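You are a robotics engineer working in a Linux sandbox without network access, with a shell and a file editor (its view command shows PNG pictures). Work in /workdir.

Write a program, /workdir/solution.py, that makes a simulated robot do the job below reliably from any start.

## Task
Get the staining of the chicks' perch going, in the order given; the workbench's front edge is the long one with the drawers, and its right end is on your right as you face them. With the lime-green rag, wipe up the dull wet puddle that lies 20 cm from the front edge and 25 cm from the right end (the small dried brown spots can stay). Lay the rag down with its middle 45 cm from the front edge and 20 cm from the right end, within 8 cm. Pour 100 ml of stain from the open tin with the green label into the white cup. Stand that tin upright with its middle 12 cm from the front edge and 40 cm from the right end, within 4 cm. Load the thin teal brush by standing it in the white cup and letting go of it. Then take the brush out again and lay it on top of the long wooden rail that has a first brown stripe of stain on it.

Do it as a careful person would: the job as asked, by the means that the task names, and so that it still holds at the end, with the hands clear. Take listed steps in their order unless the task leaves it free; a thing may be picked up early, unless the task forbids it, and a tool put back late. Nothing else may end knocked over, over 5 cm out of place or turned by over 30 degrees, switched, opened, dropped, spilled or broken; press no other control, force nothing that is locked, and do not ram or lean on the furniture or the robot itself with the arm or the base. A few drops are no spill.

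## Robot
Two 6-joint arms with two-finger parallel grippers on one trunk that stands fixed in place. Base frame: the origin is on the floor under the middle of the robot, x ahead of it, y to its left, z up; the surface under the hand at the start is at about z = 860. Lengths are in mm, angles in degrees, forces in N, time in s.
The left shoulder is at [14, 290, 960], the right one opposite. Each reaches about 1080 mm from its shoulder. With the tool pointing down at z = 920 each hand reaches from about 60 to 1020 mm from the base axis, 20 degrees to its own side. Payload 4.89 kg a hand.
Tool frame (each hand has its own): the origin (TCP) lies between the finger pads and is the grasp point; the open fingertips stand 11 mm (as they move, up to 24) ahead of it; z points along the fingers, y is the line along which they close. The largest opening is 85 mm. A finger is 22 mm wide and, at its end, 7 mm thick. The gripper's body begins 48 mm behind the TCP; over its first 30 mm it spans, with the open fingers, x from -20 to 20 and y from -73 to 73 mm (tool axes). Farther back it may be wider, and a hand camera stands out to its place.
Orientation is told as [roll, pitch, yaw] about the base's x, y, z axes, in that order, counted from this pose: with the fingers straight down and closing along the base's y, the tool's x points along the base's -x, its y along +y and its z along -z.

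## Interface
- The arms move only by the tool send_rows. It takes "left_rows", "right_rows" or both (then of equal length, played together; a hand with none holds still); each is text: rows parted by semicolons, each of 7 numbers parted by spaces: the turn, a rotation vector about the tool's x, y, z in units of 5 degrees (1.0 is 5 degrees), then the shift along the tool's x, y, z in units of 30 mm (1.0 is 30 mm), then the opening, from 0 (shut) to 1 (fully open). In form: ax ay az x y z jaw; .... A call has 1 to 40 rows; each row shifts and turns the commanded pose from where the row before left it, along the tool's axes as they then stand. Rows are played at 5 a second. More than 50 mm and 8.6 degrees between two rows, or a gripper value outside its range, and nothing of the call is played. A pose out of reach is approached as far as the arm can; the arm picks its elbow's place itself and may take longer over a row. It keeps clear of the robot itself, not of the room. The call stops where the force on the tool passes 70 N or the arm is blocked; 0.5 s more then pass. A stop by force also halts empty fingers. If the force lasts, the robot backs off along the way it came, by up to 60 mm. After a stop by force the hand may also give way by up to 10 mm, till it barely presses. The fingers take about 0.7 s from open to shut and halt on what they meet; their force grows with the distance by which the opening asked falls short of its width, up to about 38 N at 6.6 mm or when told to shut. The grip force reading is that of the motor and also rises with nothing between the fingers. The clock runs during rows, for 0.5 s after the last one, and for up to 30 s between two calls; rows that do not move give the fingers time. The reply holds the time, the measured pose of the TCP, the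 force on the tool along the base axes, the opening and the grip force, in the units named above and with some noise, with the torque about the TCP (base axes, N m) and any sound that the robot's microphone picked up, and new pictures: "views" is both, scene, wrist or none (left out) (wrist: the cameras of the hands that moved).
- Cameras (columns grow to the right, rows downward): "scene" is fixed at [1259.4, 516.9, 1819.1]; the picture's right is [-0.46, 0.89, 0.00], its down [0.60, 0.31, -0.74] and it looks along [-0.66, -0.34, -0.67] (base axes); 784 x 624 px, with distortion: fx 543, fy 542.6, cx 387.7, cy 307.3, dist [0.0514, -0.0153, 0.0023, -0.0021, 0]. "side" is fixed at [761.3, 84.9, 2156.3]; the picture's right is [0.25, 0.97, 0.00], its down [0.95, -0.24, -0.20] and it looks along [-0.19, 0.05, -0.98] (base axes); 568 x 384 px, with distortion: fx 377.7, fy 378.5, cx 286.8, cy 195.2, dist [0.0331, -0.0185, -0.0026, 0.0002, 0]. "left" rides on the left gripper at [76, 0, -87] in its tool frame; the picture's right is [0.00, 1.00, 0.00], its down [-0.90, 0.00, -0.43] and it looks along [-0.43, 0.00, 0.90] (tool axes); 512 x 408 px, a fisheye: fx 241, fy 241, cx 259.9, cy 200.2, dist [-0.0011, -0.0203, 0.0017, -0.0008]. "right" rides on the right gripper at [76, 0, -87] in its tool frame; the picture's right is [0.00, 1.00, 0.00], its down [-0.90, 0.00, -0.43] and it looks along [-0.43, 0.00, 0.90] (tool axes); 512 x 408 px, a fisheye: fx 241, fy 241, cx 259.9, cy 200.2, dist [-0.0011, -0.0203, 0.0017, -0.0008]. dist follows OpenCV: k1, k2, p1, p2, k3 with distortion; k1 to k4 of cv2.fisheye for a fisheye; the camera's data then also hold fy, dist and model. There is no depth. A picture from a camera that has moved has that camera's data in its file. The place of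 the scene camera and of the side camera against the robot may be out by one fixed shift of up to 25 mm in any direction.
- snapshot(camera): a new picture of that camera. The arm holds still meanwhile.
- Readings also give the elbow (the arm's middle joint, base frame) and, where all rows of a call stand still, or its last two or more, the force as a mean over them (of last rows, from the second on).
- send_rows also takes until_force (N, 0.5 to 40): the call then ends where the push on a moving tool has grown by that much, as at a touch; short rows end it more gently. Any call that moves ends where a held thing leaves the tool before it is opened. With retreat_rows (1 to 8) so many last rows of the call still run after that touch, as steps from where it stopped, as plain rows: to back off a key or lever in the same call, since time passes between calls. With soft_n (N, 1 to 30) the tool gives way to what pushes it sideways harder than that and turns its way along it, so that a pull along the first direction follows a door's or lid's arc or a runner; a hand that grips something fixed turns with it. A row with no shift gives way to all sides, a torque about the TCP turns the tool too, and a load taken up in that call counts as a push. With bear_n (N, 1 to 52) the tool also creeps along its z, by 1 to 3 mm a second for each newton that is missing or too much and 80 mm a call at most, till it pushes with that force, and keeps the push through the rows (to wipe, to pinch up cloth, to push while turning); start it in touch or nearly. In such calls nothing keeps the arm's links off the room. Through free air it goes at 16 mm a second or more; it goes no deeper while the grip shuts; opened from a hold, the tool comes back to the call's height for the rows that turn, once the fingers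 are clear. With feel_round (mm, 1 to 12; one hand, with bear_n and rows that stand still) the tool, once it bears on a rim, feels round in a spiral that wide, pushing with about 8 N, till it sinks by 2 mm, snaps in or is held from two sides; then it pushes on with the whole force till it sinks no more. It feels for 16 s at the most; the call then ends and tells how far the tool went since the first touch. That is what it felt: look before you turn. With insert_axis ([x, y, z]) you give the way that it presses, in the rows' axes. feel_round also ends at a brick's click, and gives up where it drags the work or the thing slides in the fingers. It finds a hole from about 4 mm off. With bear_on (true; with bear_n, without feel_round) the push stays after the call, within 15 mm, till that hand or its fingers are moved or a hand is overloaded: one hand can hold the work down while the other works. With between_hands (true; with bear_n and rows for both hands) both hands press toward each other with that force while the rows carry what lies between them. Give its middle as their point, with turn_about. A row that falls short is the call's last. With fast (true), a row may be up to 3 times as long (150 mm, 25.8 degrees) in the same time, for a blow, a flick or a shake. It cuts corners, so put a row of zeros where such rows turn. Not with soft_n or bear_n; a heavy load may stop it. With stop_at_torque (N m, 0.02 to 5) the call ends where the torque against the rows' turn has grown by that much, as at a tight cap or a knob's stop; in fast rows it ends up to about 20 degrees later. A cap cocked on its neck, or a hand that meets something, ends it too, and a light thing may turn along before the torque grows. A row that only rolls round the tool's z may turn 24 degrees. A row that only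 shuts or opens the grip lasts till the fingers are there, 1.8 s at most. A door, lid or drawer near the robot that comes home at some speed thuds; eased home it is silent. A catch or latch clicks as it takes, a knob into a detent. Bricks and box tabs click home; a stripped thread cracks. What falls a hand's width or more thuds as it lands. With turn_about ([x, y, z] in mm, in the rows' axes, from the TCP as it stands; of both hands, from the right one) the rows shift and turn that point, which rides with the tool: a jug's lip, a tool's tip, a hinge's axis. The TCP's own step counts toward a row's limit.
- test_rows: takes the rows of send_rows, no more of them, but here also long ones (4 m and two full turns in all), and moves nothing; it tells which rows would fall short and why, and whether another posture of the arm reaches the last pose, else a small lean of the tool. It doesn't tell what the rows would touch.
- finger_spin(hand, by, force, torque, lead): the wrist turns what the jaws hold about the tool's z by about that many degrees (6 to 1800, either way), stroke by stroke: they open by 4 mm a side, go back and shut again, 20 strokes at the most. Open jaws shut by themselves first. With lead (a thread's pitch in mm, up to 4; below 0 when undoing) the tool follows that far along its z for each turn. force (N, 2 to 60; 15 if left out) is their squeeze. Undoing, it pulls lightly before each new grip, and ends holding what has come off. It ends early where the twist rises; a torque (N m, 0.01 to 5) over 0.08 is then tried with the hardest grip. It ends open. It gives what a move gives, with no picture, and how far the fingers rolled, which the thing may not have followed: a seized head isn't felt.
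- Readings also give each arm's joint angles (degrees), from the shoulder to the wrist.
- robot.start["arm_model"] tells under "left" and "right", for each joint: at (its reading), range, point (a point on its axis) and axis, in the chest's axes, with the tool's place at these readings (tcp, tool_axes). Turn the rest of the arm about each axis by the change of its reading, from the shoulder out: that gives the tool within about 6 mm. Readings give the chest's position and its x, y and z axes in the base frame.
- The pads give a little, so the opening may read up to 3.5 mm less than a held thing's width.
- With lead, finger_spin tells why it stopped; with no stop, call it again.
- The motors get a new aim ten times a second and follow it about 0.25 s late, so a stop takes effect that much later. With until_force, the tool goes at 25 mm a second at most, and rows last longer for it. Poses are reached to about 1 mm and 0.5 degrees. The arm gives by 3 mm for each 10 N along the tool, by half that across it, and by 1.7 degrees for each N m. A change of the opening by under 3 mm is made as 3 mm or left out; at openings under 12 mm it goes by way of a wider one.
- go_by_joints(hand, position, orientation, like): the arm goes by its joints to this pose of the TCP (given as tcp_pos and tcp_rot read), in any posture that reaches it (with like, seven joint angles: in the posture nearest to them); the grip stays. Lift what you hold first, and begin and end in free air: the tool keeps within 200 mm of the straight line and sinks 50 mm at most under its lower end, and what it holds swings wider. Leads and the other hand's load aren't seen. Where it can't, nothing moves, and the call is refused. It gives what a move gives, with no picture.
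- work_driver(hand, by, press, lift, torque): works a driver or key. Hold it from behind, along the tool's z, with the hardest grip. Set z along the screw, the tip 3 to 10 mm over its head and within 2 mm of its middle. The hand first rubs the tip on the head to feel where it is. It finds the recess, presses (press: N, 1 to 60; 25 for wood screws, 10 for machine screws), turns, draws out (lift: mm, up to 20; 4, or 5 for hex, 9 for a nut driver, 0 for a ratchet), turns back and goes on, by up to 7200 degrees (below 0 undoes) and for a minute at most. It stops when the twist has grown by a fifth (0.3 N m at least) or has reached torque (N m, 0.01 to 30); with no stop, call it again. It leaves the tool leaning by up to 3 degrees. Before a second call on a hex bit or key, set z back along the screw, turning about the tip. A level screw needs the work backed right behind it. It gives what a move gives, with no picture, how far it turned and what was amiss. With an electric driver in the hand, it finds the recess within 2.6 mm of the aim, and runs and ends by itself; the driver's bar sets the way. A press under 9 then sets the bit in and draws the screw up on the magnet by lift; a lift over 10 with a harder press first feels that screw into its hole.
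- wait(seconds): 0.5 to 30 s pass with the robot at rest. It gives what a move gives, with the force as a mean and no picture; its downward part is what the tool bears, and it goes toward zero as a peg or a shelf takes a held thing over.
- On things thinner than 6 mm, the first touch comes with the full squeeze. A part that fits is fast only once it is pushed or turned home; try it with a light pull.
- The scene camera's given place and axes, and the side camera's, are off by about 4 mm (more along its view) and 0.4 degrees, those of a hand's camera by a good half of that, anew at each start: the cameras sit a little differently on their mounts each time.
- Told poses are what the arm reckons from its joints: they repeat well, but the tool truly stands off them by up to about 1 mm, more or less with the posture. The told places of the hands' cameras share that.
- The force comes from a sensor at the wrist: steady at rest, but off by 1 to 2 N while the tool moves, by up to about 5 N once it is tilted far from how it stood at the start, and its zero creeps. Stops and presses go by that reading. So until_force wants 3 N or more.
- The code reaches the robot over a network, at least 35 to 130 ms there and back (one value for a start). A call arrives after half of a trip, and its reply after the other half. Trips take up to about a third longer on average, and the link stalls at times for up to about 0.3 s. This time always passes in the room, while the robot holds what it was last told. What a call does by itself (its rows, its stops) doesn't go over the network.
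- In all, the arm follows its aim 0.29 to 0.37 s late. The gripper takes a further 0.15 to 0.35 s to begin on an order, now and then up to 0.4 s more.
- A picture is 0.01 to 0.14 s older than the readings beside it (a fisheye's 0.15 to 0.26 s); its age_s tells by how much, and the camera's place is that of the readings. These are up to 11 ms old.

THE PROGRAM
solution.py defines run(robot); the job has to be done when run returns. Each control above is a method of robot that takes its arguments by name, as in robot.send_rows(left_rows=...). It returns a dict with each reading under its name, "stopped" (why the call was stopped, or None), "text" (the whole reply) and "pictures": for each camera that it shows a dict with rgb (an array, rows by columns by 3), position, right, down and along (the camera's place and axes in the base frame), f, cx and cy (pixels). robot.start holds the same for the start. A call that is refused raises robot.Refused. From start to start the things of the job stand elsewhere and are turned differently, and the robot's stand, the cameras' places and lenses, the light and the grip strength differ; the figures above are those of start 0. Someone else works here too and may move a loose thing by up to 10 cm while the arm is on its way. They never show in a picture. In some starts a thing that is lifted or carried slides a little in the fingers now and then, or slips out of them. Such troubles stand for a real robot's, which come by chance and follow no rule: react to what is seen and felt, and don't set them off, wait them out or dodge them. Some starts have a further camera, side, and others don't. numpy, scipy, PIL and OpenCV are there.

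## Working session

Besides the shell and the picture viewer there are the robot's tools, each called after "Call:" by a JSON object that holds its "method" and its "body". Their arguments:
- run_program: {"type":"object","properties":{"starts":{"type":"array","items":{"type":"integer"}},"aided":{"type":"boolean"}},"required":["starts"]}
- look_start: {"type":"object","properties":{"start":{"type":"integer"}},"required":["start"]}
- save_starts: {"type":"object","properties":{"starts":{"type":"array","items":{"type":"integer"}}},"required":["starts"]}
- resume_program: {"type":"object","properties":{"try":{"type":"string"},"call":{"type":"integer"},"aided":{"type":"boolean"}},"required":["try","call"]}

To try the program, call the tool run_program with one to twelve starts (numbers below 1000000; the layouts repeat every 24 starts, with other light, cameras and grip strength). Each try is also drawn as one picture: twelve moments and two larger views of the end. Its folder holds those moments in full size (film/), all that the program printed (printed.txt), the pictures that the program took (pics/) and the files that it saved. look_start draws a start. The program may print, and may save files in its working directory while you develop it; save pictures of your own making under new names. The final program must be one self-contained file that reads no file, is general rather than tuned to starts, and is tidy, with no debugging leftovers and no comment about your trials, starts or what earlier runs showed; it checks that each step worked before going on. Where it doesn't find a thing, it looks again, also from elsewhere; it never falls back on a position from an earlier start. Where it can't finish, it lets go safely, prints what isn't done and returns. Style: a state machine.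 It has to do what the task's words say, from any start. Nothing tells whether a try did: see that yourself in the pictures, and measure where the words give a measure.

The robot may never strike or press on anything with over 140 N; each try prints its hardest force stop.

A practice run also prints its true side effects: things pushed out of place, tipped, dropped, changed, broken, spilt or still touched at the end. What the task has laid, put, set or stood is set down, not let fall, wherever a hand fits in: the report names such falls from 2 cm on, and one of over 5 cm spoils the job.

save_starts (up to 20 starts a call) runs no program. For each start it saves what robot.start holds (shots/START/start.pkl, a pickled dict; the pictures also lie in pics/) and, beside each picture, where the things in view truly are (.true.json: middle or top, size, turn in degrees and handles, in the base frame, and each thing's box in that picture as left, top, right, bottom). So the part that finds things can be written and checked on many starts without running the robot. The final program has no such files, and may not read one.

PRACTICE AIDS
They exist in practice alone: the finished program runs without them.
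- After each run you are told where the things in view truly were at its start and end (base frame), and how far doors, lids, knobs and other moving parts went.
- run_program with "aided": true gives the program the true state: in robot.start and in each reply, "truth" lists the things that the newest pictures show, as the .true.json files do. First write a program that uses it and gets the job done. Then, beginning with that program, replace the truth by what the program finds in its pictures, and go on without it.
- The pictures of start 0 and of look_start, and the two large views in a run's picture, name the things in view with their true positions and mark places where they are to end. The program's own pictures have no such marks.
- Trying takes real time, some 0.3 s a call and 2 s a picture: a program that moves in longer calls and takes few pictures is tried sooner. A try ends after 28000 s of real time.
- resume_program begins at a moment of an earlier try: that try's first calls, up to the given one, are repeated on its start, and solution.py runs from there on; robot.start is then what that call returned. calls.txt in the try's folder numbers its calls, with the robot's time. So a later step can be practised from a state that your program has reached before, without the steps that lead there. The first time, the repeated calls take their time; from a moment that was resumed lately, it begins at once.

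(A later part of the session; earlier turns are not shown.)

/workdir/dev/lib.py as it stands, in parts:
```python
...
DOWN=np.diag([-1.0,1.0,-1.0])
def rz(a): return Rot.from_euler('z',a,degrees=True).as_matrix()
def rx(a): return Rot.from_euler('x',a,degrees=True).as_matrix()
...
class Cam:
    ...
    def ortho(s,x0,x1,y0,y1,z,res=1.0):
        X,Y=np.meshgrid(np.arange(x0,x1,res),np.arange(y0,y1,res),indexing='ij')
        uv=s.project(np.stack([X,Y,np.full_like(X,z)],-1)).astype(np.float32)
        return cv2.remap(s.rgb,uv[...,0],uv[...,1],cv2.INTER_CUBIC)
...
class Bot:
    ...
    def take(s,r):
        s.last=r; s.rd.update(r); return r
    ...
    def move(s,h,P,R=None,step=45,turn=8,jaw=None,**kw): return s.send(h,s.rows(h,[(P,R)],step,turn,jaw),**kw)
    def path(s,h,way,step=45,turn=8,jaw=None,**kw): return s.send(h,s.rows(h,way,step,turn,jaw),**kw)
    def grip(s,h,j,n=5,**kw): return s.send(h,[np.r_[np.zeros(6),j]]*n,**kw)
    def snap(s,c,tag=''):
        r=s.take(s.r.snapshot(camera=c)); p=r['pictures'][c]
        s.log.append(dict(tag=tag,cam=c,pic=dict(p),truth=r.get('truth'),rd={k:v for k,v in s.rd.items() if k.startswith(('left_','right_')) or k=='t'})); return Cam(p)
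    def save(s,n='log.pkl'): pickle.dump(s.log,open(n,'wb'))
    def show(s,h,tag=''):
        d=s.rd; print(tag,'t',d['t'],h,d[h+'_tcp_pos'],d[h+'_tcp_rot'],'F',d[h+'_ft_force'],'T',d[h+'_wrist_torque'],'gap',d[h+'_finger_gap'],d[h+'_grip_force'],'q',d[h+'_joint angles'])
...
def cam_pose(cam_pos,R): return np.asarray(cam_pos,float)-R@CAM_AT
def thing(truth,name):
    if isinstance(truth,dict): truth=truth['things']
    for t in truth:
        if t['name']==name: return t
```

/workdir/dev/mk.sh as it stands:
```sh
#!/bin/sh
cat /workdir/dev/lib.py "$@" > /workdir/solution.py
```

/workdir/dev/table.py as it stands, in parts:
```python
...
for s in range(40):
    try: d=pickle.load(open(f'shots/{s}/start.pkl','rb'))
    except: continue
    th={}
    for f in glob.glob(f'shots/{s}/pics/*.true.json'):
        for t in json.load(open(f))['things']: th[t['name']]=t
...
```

View /workdir/v/m1.png

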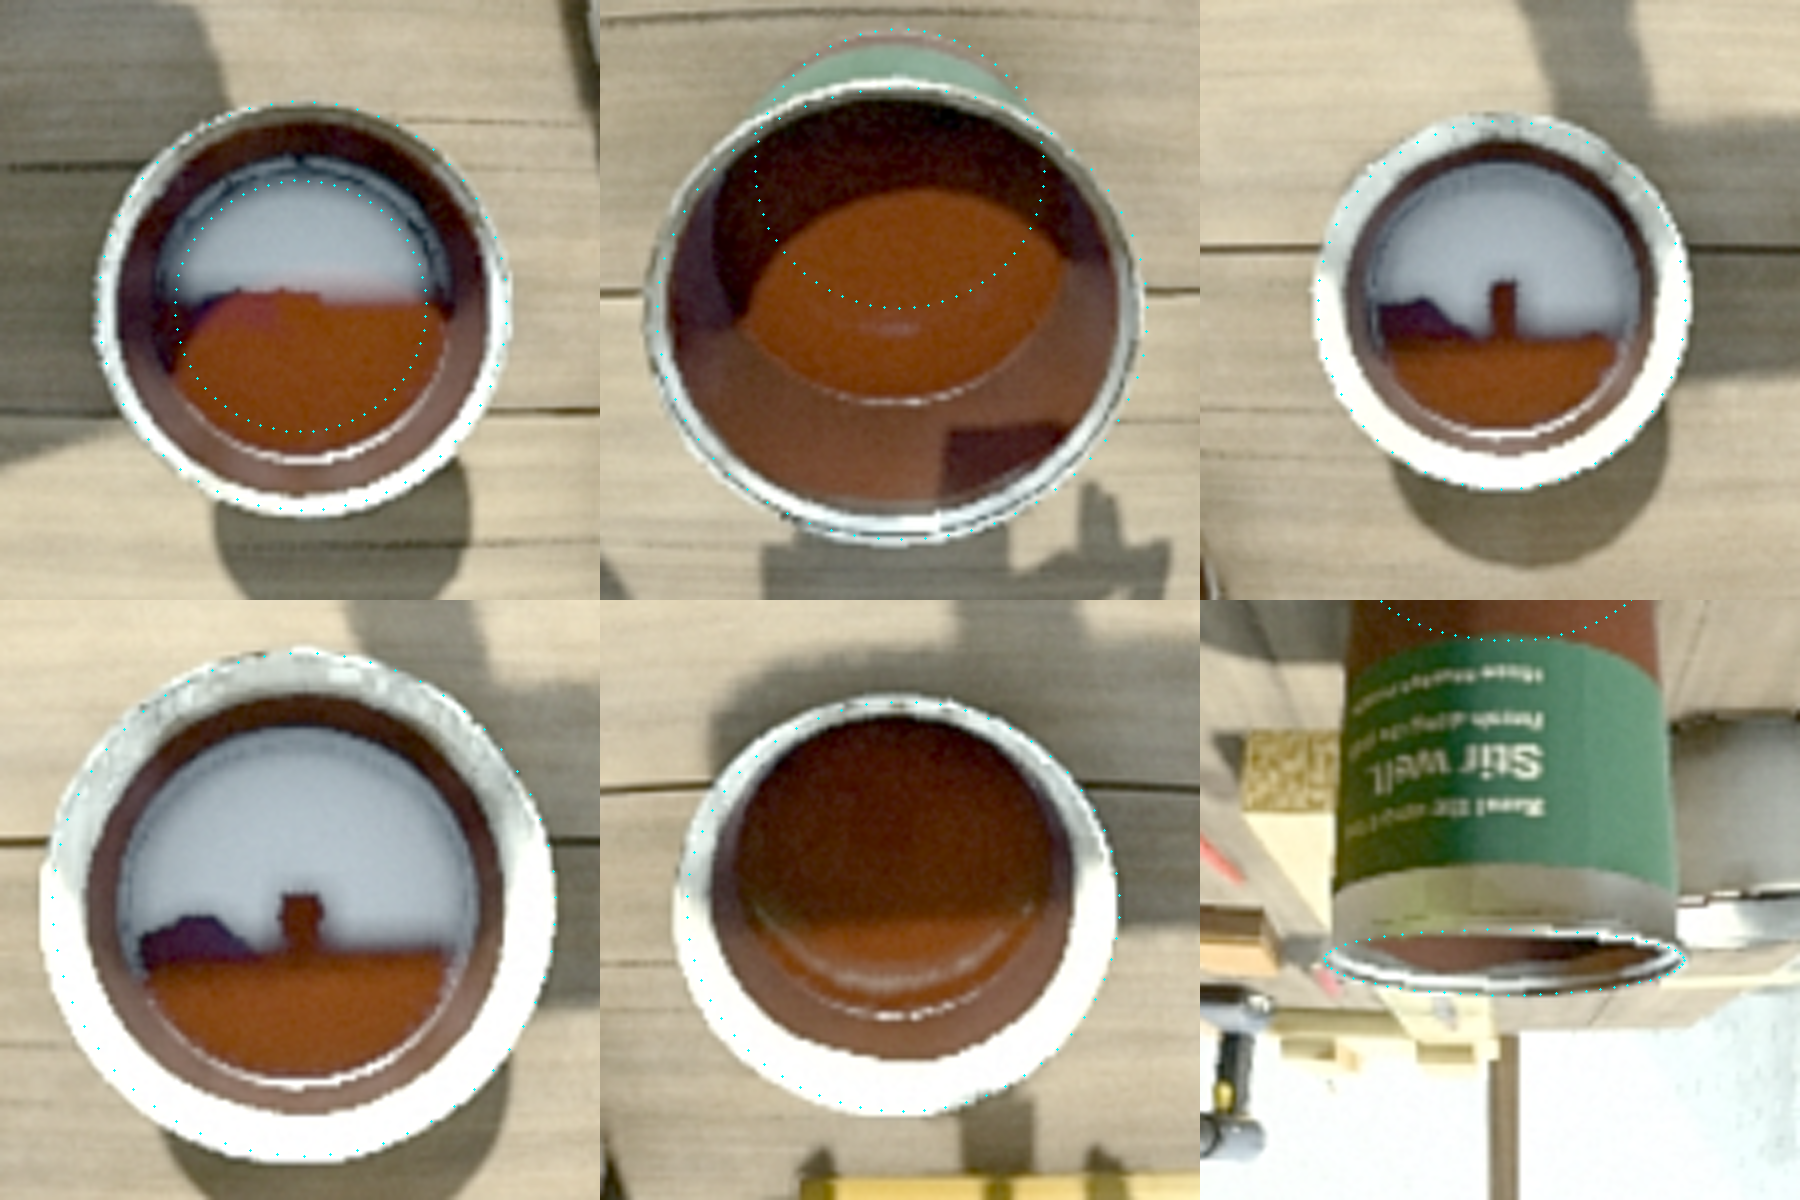

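```bash
cd /workdir; cat > dev/e2.py <<'E'
def run(robot):
    b=Bot(robot); T=robot.start['truth']; h='right'
    tin=np.array(thing(T,'open stain tin')['centre']); cup=np.array(thing(T,'stain cup')['centre'])
    def weigh(tag,n=3,s=2):
        out=[]
        for i in range(n):
            r=b.take(robot.wait(seconds=s)); out.append((r[h+'_mean force'],r[h+'_wrist_torque']))
        print(tag,'t',r['t'],'gap',r[h+'_finger_gap'],out)
    b.move('left',[400,420,1200],DOWN)
    psi=-20; R=rz(psi)@DOWN; u=R[:,1]
    g=np.array([tin[0],tin[1],976-4])+u*42
    b.move(h,g+[0,0,90],R,jaw=0.4); b.snap(h,'pre'); weigh('empty',4)
    b.move(h,g,R,until_force=6); b.show(h)
    b.grip(h,0,8); b.show(h,'gripped'); b.snap(h,'gripped')
    b.move(h,g+[0,0,90],R,step=15); b.show(h,'lifted'); b.snap(h,'lifted'); weigh('full',5)
    lip_t=np.array([0,-84,-4.])
    def pose(th):
        Q=R@rx(-th) if (R@rx(-th))[:,2]@u>0 else R@rx(th)
        z=max(908+116*np.cos(np.radians(th)),932+8+30/np.tan(np.radians(max(th,20))))
        lip=np.array([cup[0],cup[1],z])+u*18
        return lip-Q@lip_t,Q
    P,Q=pose(0); b.move(h,[P[0],P[1],g[2]+90],Q,step=15); b.move(h,P,Q,step=15); b.snap(h,'tilt 0'); weigh('t0',2)
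    th0=0
    for th in (35,45,50,53,56,59,62,65):
        b.path(h,[pose(t) for t in np.linspace(th0,th,int(np.ceil((th-th0)/(2 if th<=45 else 0.75)))+1)[1:]]); th0=th
        b.show(h); b.snap(h,'tilt %d a'%th); weigh('tilt %d'%th,3,1.5)
        if th>=56: b.snap(h,'tilt %d'%th)
        if th in(59,): b.snap('scene','tilt %d'%th)
    b.path(h,[pose(t) for t in np.linspace(th0,0,20)[1:]]); b.snap(h,'back'); weigh('t0',2)
    b.move(h,g+[0,0,90],R,step=15); weigh('after',4); b.snap(h,'lifted2')
    b.move(h,g+[0,0,10],R,step=15); b.move(h,g-[0,0,10],R,step=3,until_force=5); b.show(h,'down'); print(b.last['text'][:200])
    b.grip(h,0.4,6); b.move(h,g+[0,0,90],R); weigh('empty',3)
    for name,o in(('tin',tin),('cup',cup)):
        b.move('right',cam_pose([o[0]-70,o[1],1130],DOWN),DOWN,jaw=1); b.snap('right',name+' oblique')
    b.save()
E
dev/mk.sh dev/e2.py
```

```text
(no output)
```

Call:
{"method": "run_program", "body": {"starts": [0], "aided": true}}

```text
start 0: the program ran to its end; ended at 158 s after 88 calls; force stops 0; side effects: spilled 121 ml or g; stain cup was pushed out of place; something was spilt; picture: runs/004_start0/film.png
truly, at the start (base frame, mm): microfibre rag middle [822.0, -362.0, 863.0], its own corners [[688.0, -243.0, 863.0], [701.0, -486.0, 863.0], [947.0, -476.0, 863.0], [935.0, -232.0, 863.0]], 100% lying open; workbench top [595.0, 270.0, 860.0], turned -90.0 degrees; open stain tin middle [482.0, -95.0, 918.0], turned 155.0 degrees; stain cup middle [381.0, 47.0, 896.0], turned -104.0 degrees; teal brush middle [374.0, 336.0, 865.0], turned -164.0 degrees; long perch rail middle [540.0, 400.0, 879.0], turned -90.0 degrees; red brush middle [650.0, 130.0, 865.0], turned -86.0 degrees; wide paint brush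 middle [715.0, 120.0, 868.0], turned -87.0 degrees
truly, at the end (base frame, mm): microfibre rag middle [822.0, -362.0, 863.0], its own corners [[688.0, -243.0, 863.0], [701.0, -486.0, 863.0], [947.0, -476.0, 863.0], [935.0, -232.0, 863.0]], 100% lying open; workbench top [595.0, 270.0, 860.0], turned -90.0 degrees; open stain tin middle [480.0, -93.0, 918.0], turned 157.0 degrees; stain cup middle [358.0, -22.0, 896.0], turned -119.0 degrees; teal brush middle [374.0, 336.0, 865.0], turned -164.0 degrees; long perch rail middle [540.0, 400.0, 879.0], turned -90.0 degrees; red brush middle [650.0, 130.0, 865.0], turned -86.0 degrees; wide paint brush middle [715.0, 120.0, 868.0], turned -87.0 degrees; stirring stick middle [285.0, 620.0, 862.0], turned -90.0 degrees; sanding block middle [685.0, 370.0, 875.0], turned -96.0 degrees
 ([-1.2, 0.31, -6.39], [0.16, -0.15, -0.11]), ([-1.19, 0.34, -6.39], [0.16, -0.16, -0.12])]
 t 76.0 right [405.7, 113.9, 1042.7] [53.0, 0.0, -20.2] F [-0.7, 0.2, -6.5] T [0.2, -0.12, -0.04] gap 4.0 35.0 q [34.3, 9.7, 0.0, 122.6, 179.5, 62.3, 66.7]
tilt 53 t 82.3 gap 4.0 [([-0.81, 0.21, -6.43], [0.22, -0.11, -0.05]), ([-0.81, 0.24, -6.39], [0.19, -0.11, -0.03]), ([-0.83, 0.24, -6.33], [0.19, -0.11, -0.04])]
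 t 83.9 right [404.9, 110.8, 1039.6] [55.9, 0.1, -19.8] F [-1.3, 0.5, -6.1] T [0.14, -0.15, -0.12] gap 4.0 35.1 q [33.3, 10.7, 0.0, 124.6, 184.9, 60.1, 67.2]
tilt 56 t 90.2 gap 4.0 [([-1.01, 0.5, -5.93], [0.16, -0.12, -0.1]), ([-1.01, 0.51, -5.87], [0.15, -0.14, -0.1]), ([-1.01, 0.51, -5.86], [0.13, -0.11, -0.08])]
 t 91.8 right [402.6, 107.9, 1038.7] [59.1, -0.1, -19.8] F [-1.0, 0.2, -6.1] T [0.2, -0.13, -0.07] gap 4.0 34.9 q [32.6, 11.8, 0.0, 126.5, 191.2, 58.5, 68.3]
tilt 59 t 98.1 gap 4.0 [([-0.98, 0.33, -5.93], [0.21, -0.14, -0.1]), ([-0.97, 0.33, -5.84], [0.16, -0.12, -0.08]), ([-0.99, 0.36, -5.78], [0.2, -0.15, -0.1])]
 t 99.8 right [402.2, 104.2, 1034.5] [61.9, 0.0, -20.2] F [-1.0, 0.0, -5.3] T [0.19, -0.1, -0.04] gap 4.0 34.1 q [31.8, 13.6, 0.0, 128.1, 197.7, 57.1, 69.9]
tilt 62 t 106.1 gap 4.0 [([-1.12, 0.16, -5.33], [0.19, -0.13, -0.07]), ([-1.12, 0.15, -5.24], [0.17, -0.12, -0.08]), ([-1.13, 0.16, -5.2], [0.2, -0.14, -0.09])]
 t 107.8 right [400.4, 100.8, 1031.9] [65.0, -0.2, -20.0] F [-1.5, 0.3, -5.2] T [0.23, -0.14, -0.15] gap 4.0 34.5 q [30.9, 15.4, 0.0, 129.7, 204.1, 55.2, 70.9]
tilt 65 t 114.1 gap 4.0 [([-1.35, 0.38, -5.09], [0.21, -0.12, -0.12]), ([-1.32, 0.37, -5.02], [0.22, -0.15, -0.14]), ([-1.29, 0.37, -4.99], [0.23, -0.14, -0.15])]
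t0 t 124.1 gap 4.0 [([0.29, 0.25, -1.93], [0.09, 0.02, 0.01]), ([0.29, 0.28, -1.96], [0.07, 0.01, 0.02])]
after t 138.3 gap 4.0 [([0.05, 0.64, -2.1], [-0.01, -0.03, 0.0]), ([0.06, 0.65, -2.1], [0.03, -0.01, 0.01]), ([0.08, 0.68, -2.11], [0.0, -0.03, 0.0]), ([0.08, 0.66, -2.14], [0.01, -0.02, -0.01])]
down t 142.5 right [495.5, -55.3, 963.4] [-0.2, 0.1, -20.0] F [-0.3, 1.1, 1.2] T [-0.06, 0.01, 0.0] gap 4.0 34.5 q [26.3, 13.4, 0.0, 101.9, 115.1, 90.0, 46.3]
t: 142.5
left_tcp_pos: [400.3, 420.1, 1200.2]
left_tcp_rot: [0.0, 0.0, 0.0]
left_ft_force: [-0.2, -0.2, -0.1]
left_wrist_torque: [0.02, -0.03, -0.01]
left_finger_gap: 85.1
left_grip_force: 0.1
left_jo
empty t 153.9 gap 34.0 [([0.2, -0.04, -0.43], [0.02, 0.01, -0.01]), ([0.21, -0.03, -0.45], [0.0, 0.05, 0.0]), ([0.23, -0.03, -0.44], [0.06, 0.01, 0.0])]
```

```bash
cd /workdir; d=$(ls -d runs/* | tail -1); cut -c1-330 $d/printed.txt
```

```text
empty t 14.7 gap 34.0 [([-0.22, -0.8, 0.38], [0.15, -0.04, 0.02]), ([-0.21, -0.81, 0.4], [0.15, -0.05, 0.01]), ([-0.2, -0.78, 0.37], [0.17, -0.06, 0.01]), ([-0.19, -0.79, 0.36], [0.11, -0.06, 0.02])]
 t 19.0 right [496.6, -55.6, 971.9] [0.3, 0.2, -20.1] F [0.0, 0.1, 0.9] T [0.02, 0.01, 0.02] gap 34.0 0.0 q [26.1, 12.8, 0.0, 101.4, 114.3, 89.7, 46.2]
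gripped t 21.9 right [496.5, -55.8, 972.2] [-0.3, 0.4, -20.1] F [-0.5, -0.2, 1.4] T [-0.11, 0.17, 0.0] gap 4.9 35.9 q [26.2, 13.1, 0.0, 100.8, 113.4, 89.9, 46.2]
lifted t 23.9 right [496.5, -55.6, 1062.0] [0.3, 0.2, -20.0] F [0.1, 0.3, -4.2] T [0.11, -0.02, -0.01] gap 4.9 35.2 q [26.1, 9.1, 0.0, 92.1, 101.2, 89.7, 46.1]
full t 36.9 gap 4.9 [([0.09, 0.37, -4.24], [0.1, -0.02, -0.02]), ([0.08, 0.38, -4.24], [0.1, -0.05, 0.0]), ([0.08, 0.38, -4.21], [0.1, -0.05, -0.02]), ([0.08, 0.38, -4.24], [0.11, -0.03, -0.02]), ([0.05, 0.35, -4.21], [0.14, -0.02, -0.01])]
t0 t 47.2 gap 5.2 [([0.74, 7.81, 28.96], [-0.94, 0.36, -0.08]), ([0.41, 6.82, 27.59], [-0.95, 0.33, -0.04])]
 t 51.5 right [410.7, 128.0, 1033.1] [35.9, 0.0, -20.3] F [-0.7, 0.7, -5.8] T [0.07, -0.12, -0.05] gap 4.0 35.9 q [38.8, 10.0, 0.0, 111.0, 152.9, 72.5, 64.1]
tilt 35 t 57.9 gap 4.0 [([-0.69, 0.42, -5.98], [0.11, -0.12, -0.04]), ([-0.67, 0.43, -6.0], [0.15, -0.13, -0.04]), ([-0.66, 0.42, -6.01], [0.11, -0.12, -0.05])]
 t 59.6 right [408.4, 122.1, 1046.2] [45.3, 0.4, -19.7] F [-0.7, 0.7, -6.2] T [0.12, -0.12, -0.07] gap 4.0 35.1 q [36.3, 8.6, 0.0, 116.9, 165.3, 66.4, 64.8]
tilt 45 t 66.0 gap 4.0 [([-0.68, 0.65, -5.91], [0.12, -0.1, -0.06]), ([-0.75, 0.64, -6.01], [0.09, -0.1, -0.09]), ([-0.75, 0.64, -6.05], [0.1, -0.1, -0.07])]
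 t 68.2 right [406.5, 117.6, 1044.3] [49.9, 0.2, -20.1] F [-1.4, 0.4, -6.3] T [0.17, -0.18, -0.14] gap 4.0 35.3 q [35.2, 9.0, 0.0, 120.5, 173.8, 64.1, 66.1]
tilt 50 t 74.5 gap 4.0 [([-1.24, 0.29, -6.39], [0.15, -0.17, -0.12]), ([-1.2, 0.31, -6.39], [0.16, -0.15, -0.11]), ([-1.19, 0.34, -6.39], [0.16, -0.16, -0.12])]
 t 76.0 right [405.7, 113.9, 1042.7] [53.0, 0.0, -20.2] F [-0.7, 0.2, -6.5] T [0.2, -0.12, -0.04] gap 4.0 35.0 q [34.3, 9.7, 0.0, 122.6, 179.5, 62.3, 66.7]
tilt 53 t 82.3 gap 4.0 [([-0.81, 0.21, -6.43], [0.22, -0.11, -0.05]), ([-0.81, 0.24, -6.39], [0.19, -0.11, -0.03]), ([-0.83, 0.24, -6.33], [0.19, -0.11, -0.04])]
 t 83.9 right [404.9, 110.8, 1039.6] [55.9, 0.1, -19.8] F [-1.3, 0.5, -6.1] T [0.14, -0.15, -0.12] gap 4.0 35.1 q [33.3, 10.7, 0.0, 124.6, 184.9, 60.1, 67.2]
tilt 56 t 90.2 gap 4.0 [([-1.01, 0.5, -5.93], [0.16, -0.12, -0.1]), ([-1.01, 0.51, -5.87], [0.15, -0.14, -0.1]), ([-1.01, 0.51, -5.86], [0.13, -0.11, -0.08])]
 t 91.8 right [402.6, 107.9, 1038.7] [59.1, -0.1, -19.8] F [-1.0, 0.2, -6.1] T [0.2, -0.13, -0.07] gap 4.0 34.9 q [32.6, 11.8, 0.0, 126.5, 191.2, 58.5, 68.3]
tilt 59 t 98.1 gap 4.0 [([-0.98, 0.33, -5.93], [0.21, -0.14, -0.1]), ([-0.97, 0.33, -5.84], [0.16, -0.12, -0.08]), ([-0.99, 0.36, -5.78], [0.2, -0.15, -0.1])]
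 t 99.8 right [402.2, 104.2, 1034.5] [61.9, 0.0, -20.2] F [-1.0, 0.0, -5.3] T [0.19, -0.1, -0.04] gap 4.0 34.1 q [31.8, 13.6, 0.0, 128.1, 197.7, 57.1, 69.9]
tilt 62 t 106.1 gap 4.0 [([-1.12, 0.16, -5.33], [0.19, -0.13, -0.07]), ([-1.12, 0.15, -5.24], [0.17, -0.12, -0.08]), ([-1.13, 0.16, -5.2], [0.2, -0.14, -0.09])]
 t 107.8 right [400.4, 100.8, 1031.9] [65.0, -0.2, -20.0] F [-1.5, 0.3, -5.2] T [0.23, -0.14, -0.15] gap 4.0 34.5 q [30.9, 15.4, 0.0, 129.7, 204.1, 55.2, 70.9]
tilt 65 t 114.1 gap 4.0 [([-1.35, 0.38, -5.09], [0.21, -0.12, -0.12]), ([-1.32, 0.37, -5.02], [0.22, -0.15, -0.14]), ([-1.29, 0.37, -4.99], [0.23, -0.14, -0.15])]
t0 t 124.1 gap 4.0 [([0.29, 0.25, -1.93], [0.09, 0.02, 0.01]), ([0.29, 0.28, -1.96], [0.07, 0.01, 0.02])]
after t 138.3 gap 4.0 [([0.05, 0.64, -2.1], [-0.01, -0.03, 0.0]), ([0.06, 0.65, -2.1], [0.03, -0.01, 0.01]), ([0.08, 0.68, -2.11], [0.0, -0.03, 0.0]), ([0.08, 0.66, -2.14], [0.01, -0.02, -0.01])]
down t 142.5 right [495.5, -55.3, 963.4] [-0.2, 0.1, -20.0] F [-0.3, 1.1, 1.2] T [-0.06, 0.01, 0.0] gap 4.0 34.5 q [26.3, 13.4, 0.0, 101.9, 115.1, 90.0, 46.3]
t: 142.5
left_tcp_pos: [400.3, 420.1, 1200.2]
left_tcp_rot: [0.0, 0.0, 0.0]
left_ft_force: [-0.2, -0.2, -0.1]
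left_wrist_torque: [0.02, -0.03, -0.01]
left_finger_gap: 85.1
left_grip_force: 0.1
left_jo
empty t 153.9 gap 34.0 [([0.2, -0.04, -0.43], [0.02, 0.01, -0.01]), ([0.21, -0.03, -0.45], [0.0, 0.05, 0.0]), ([0.23, -0.03, -0.44], [0.06, 0.01, 0.0])]
```

```bash
cd /workdir; d=runs/004_start0; python3 - <<'E'
import pickle,sys,cv2,numpy as np
L=pickle.load(open('runs/004_start0/log.pkl','rb'))
print([(i,l['tag']) for i,l in enumerate(L)])
sel=[1,2,3,4,6,8,10,13,16,17,19,21]
ims=[]
for i in sel:
    if i>=len(L): continue
    im=cv2.resize(L[i]['pic']['rgb'],(512,408))[...,::-1].copy(); cv2.putText(im,L[i]['tag'],(4,14),0,.5,(0,255,255)); ims.append(im)
while len(ims)%4: ims.append(ims[0]*0)
cv2.imwrite('v/m1.png',np.vstack([np.hstack(ims[i:i+4]) for i in range(0,len(ims),4)]))
E
ls -la --time-style=full-iso $d $d/pics | cut -c25- | head -30
```

```text
[(0, 'pre'), (1, 'gripped'), (2, 'lifted'), (3, 'tilt 0'), (4, 'tilt 35 a'), (5, 'tilt 45 a'), (6, 'tilt 50 a'), (7, 'tilt 53 a'), (8, 'tilt 56 a'), (9, 'tilt 56'), (10, 'tilt 59 a'), (11, 'tilt 59'), (12, 'tilt 59'), (13, 'tilt 62 a'), (14, 'tilt 62'), (15, 'tilt 65 a'), (16, 'tilt 65'), (17, 'back'), (18, 'lifted2'), (19, 'tin oblique'), (20, 'cup oblique')]


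     4096 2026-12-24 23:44:47.704180725 +0000 .
     4096 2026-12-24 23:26:20.852134040 +0000 ..
     1536 1970-01-01 00:00:00.000000000 +0000 calls.txt
     4096 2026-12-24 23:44:47.692180725 +0000 film
  1526365 1970-01-01 00:00:00.000000000 +0000 film.png
 14061338 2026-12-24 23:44:02.216178806 +0000 log.pkl
     4096 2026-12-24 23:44:02.201875089 +0000 pics
     4384 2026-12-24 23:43:49.423053899 +0000 printed.txt
     7837 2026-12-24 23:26:20.856540716 +0000 solution.py



   4096 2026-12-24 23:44:02.201875089 +0000 .
   4096 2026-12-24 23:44:47.704180725 +0000 ..
    273 1970-01-01 00:00:00.000000000 +0000 000_left.json
 334492 1970-01-01 00:00:00.000000000 +0000 000_left.png
    274 1970-01-01 00:00:00.000000000 +0000 000_right.json
 323886 1970-01-01 00:00:00.000000000 +0000 000_right.png
    274 1970-01-01 00:00:00.000000000 +0000 000_scene.json
 779685 1970-01-01 00:00:00.000000000 +0000 000_scene.png
    272 1970-01-01 00:00:00.000000000 +0000 000_side.json
 325788 1970-01-01 00:00:00.000000000 +0000 000_side.png
    270 1970-01-01 00:00:00.000000000 +0000 003_right.json
 332346 1970-01-01 00:00:00.000000000 +0000 003_right.png
    276 1970-01-01 00:00:00.000000000 +0000 013_right.json
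 324341 1970-01-01 00:00:00.000000000 +0000 013_right.png
    274 1970-01-01 00:00:00.000000000 +0000 015_right.json
 331522 1970-01-01 00:00:00.000000000 +0000 015_right.png
```

View /workdir/v/m1.png

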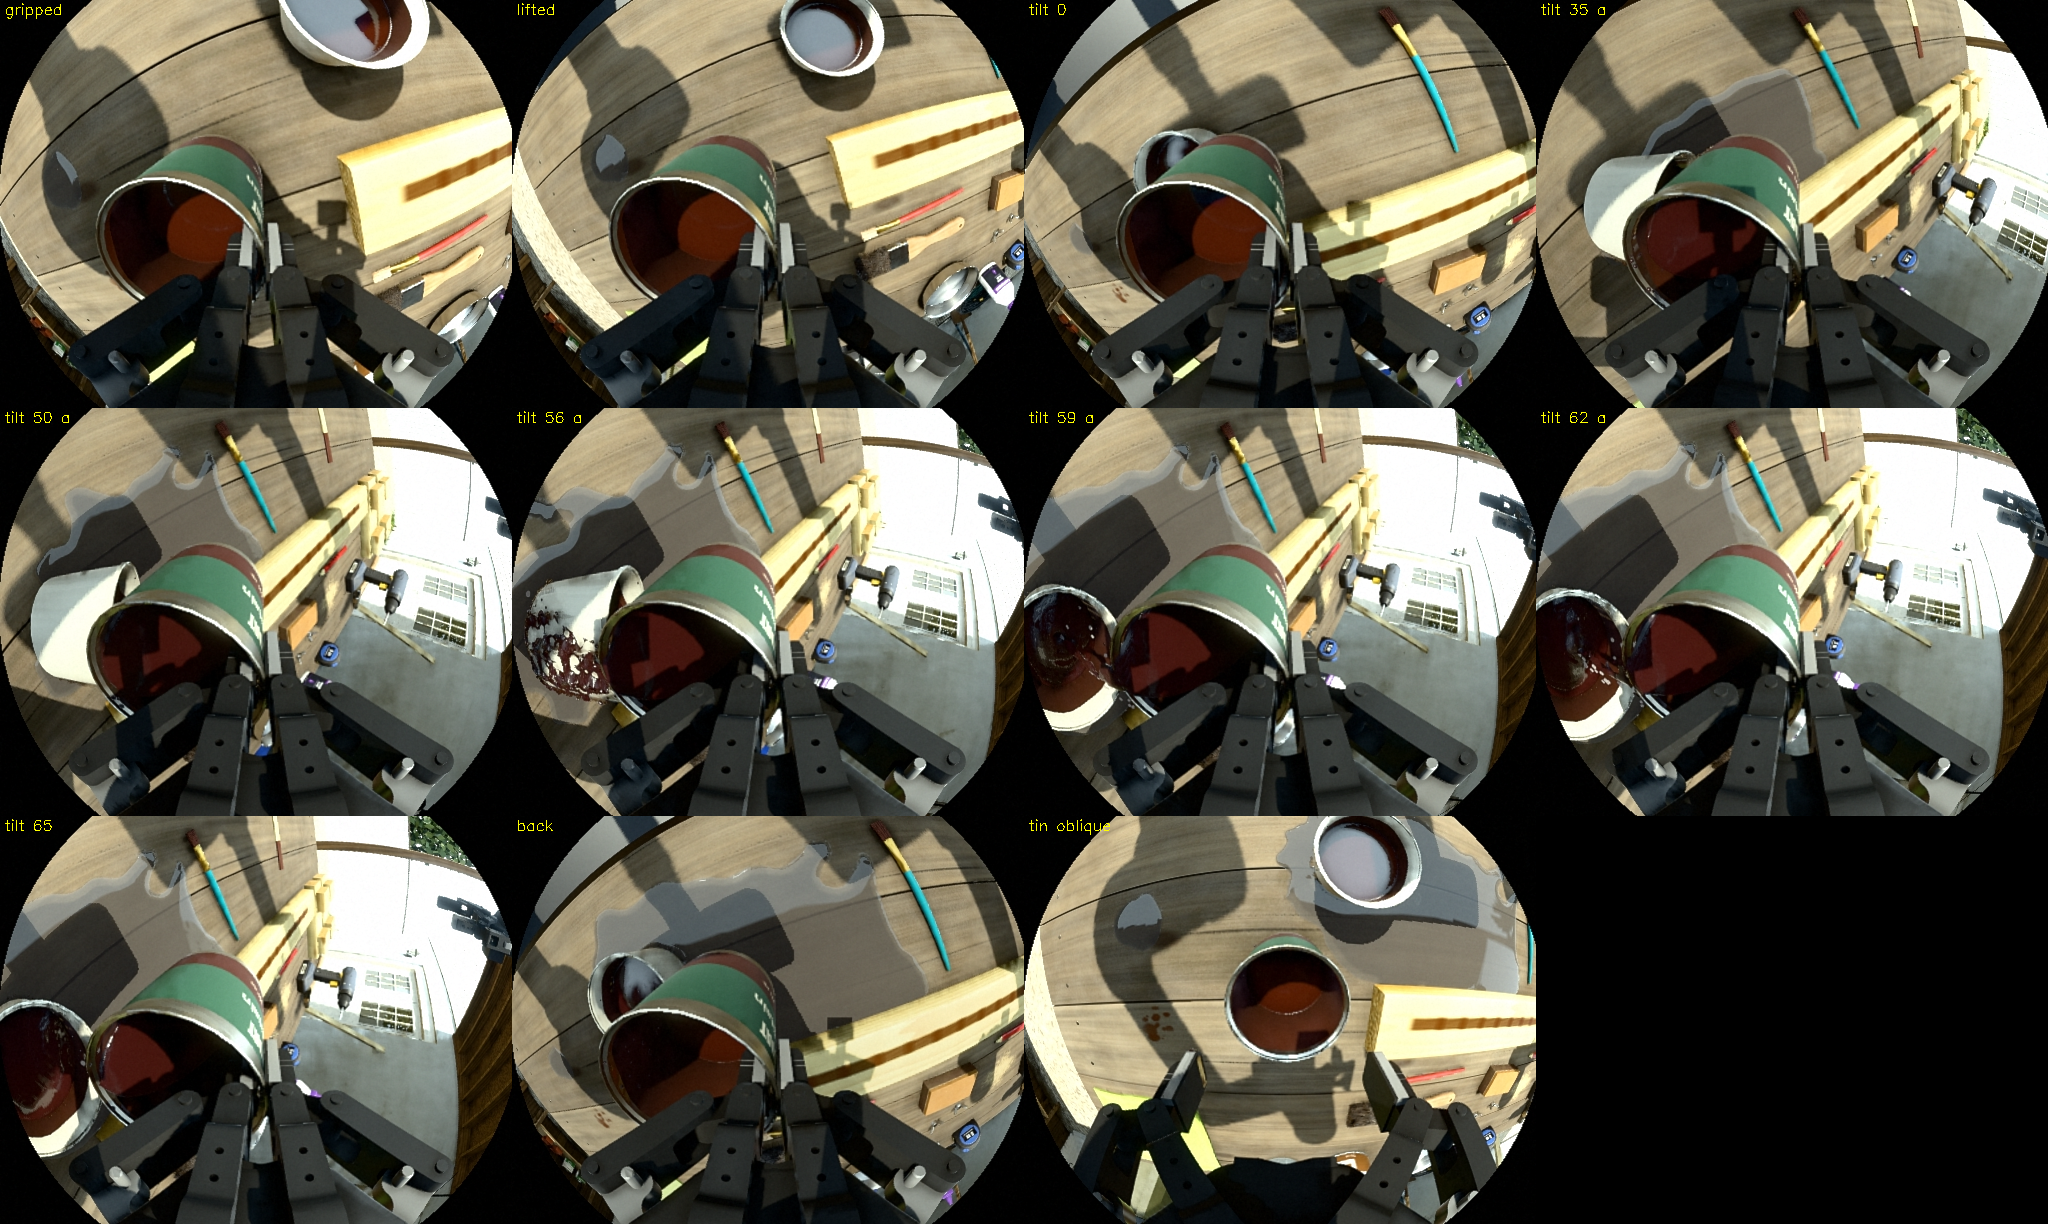

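```bash
cd /workdir; ls -la --time-style=full-iso runs/003_start0 | cut -c25-; python3 - <<'E'
import sys; sys.path.insert(0,'dev')
from lib import *
import json,glob
rows=[]
for name,top,half in(('open stain tin',976,55),('stain cup',932,55)):
    tiles=[]
    for s in range(40):
        d=pickle.load(open(f'shots/{s}/start.pkl','rb')); th={}
        for f in glob.glob(f'shots/{s}/pics/*.true.json'):
            for t in json.load(open(f))['things']: th[t['name']]=t
        o=np.array(th[name]['centre'])
        cs=[Cam(d['pictures'][k]) for k in('left','right')]
        c=min(cs,key=lambda c:np.hypot(*(c.pos[:2]-o[:2])))
        im=c.ortho(o[0]-half,o[0]+half,o[1]-half,o[1]+half,top,0.6); im=(255*(im/255.)**0.7).astype(np.uint8)
        cv2.putText(im,str(s),(2,12),0,.45,(0,255,255)); tiles.append(im)
    rows+= [np.hstack(tiles[i:i+10]) for i in range(0,30,10)]
cv2.imwrite('v/m1.png',np.vstack(rows)[...,::-1])
E
```

```text
    4096 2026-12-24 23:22:47.396125037 +0000 .
    4096 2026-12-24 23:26:20.852134040 +0000 ..
     389 1970-01-01 00:00:00.000000000 +0000 calls.txt
    4096 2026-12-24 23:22:47.392125036 +0000 film
 1190677 1970-01-01 00:00:00.000000000 +0000 film.png
 5036984 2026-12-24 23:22:37.656124626 +0000 log.pkl
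    4096 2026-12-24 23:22:33.350144451 +0000 pics
    8102 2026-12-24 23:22:37.652874299 +0000 printed.txt
    7177 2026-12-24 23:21:48.434385345 +0000 solution.py
```

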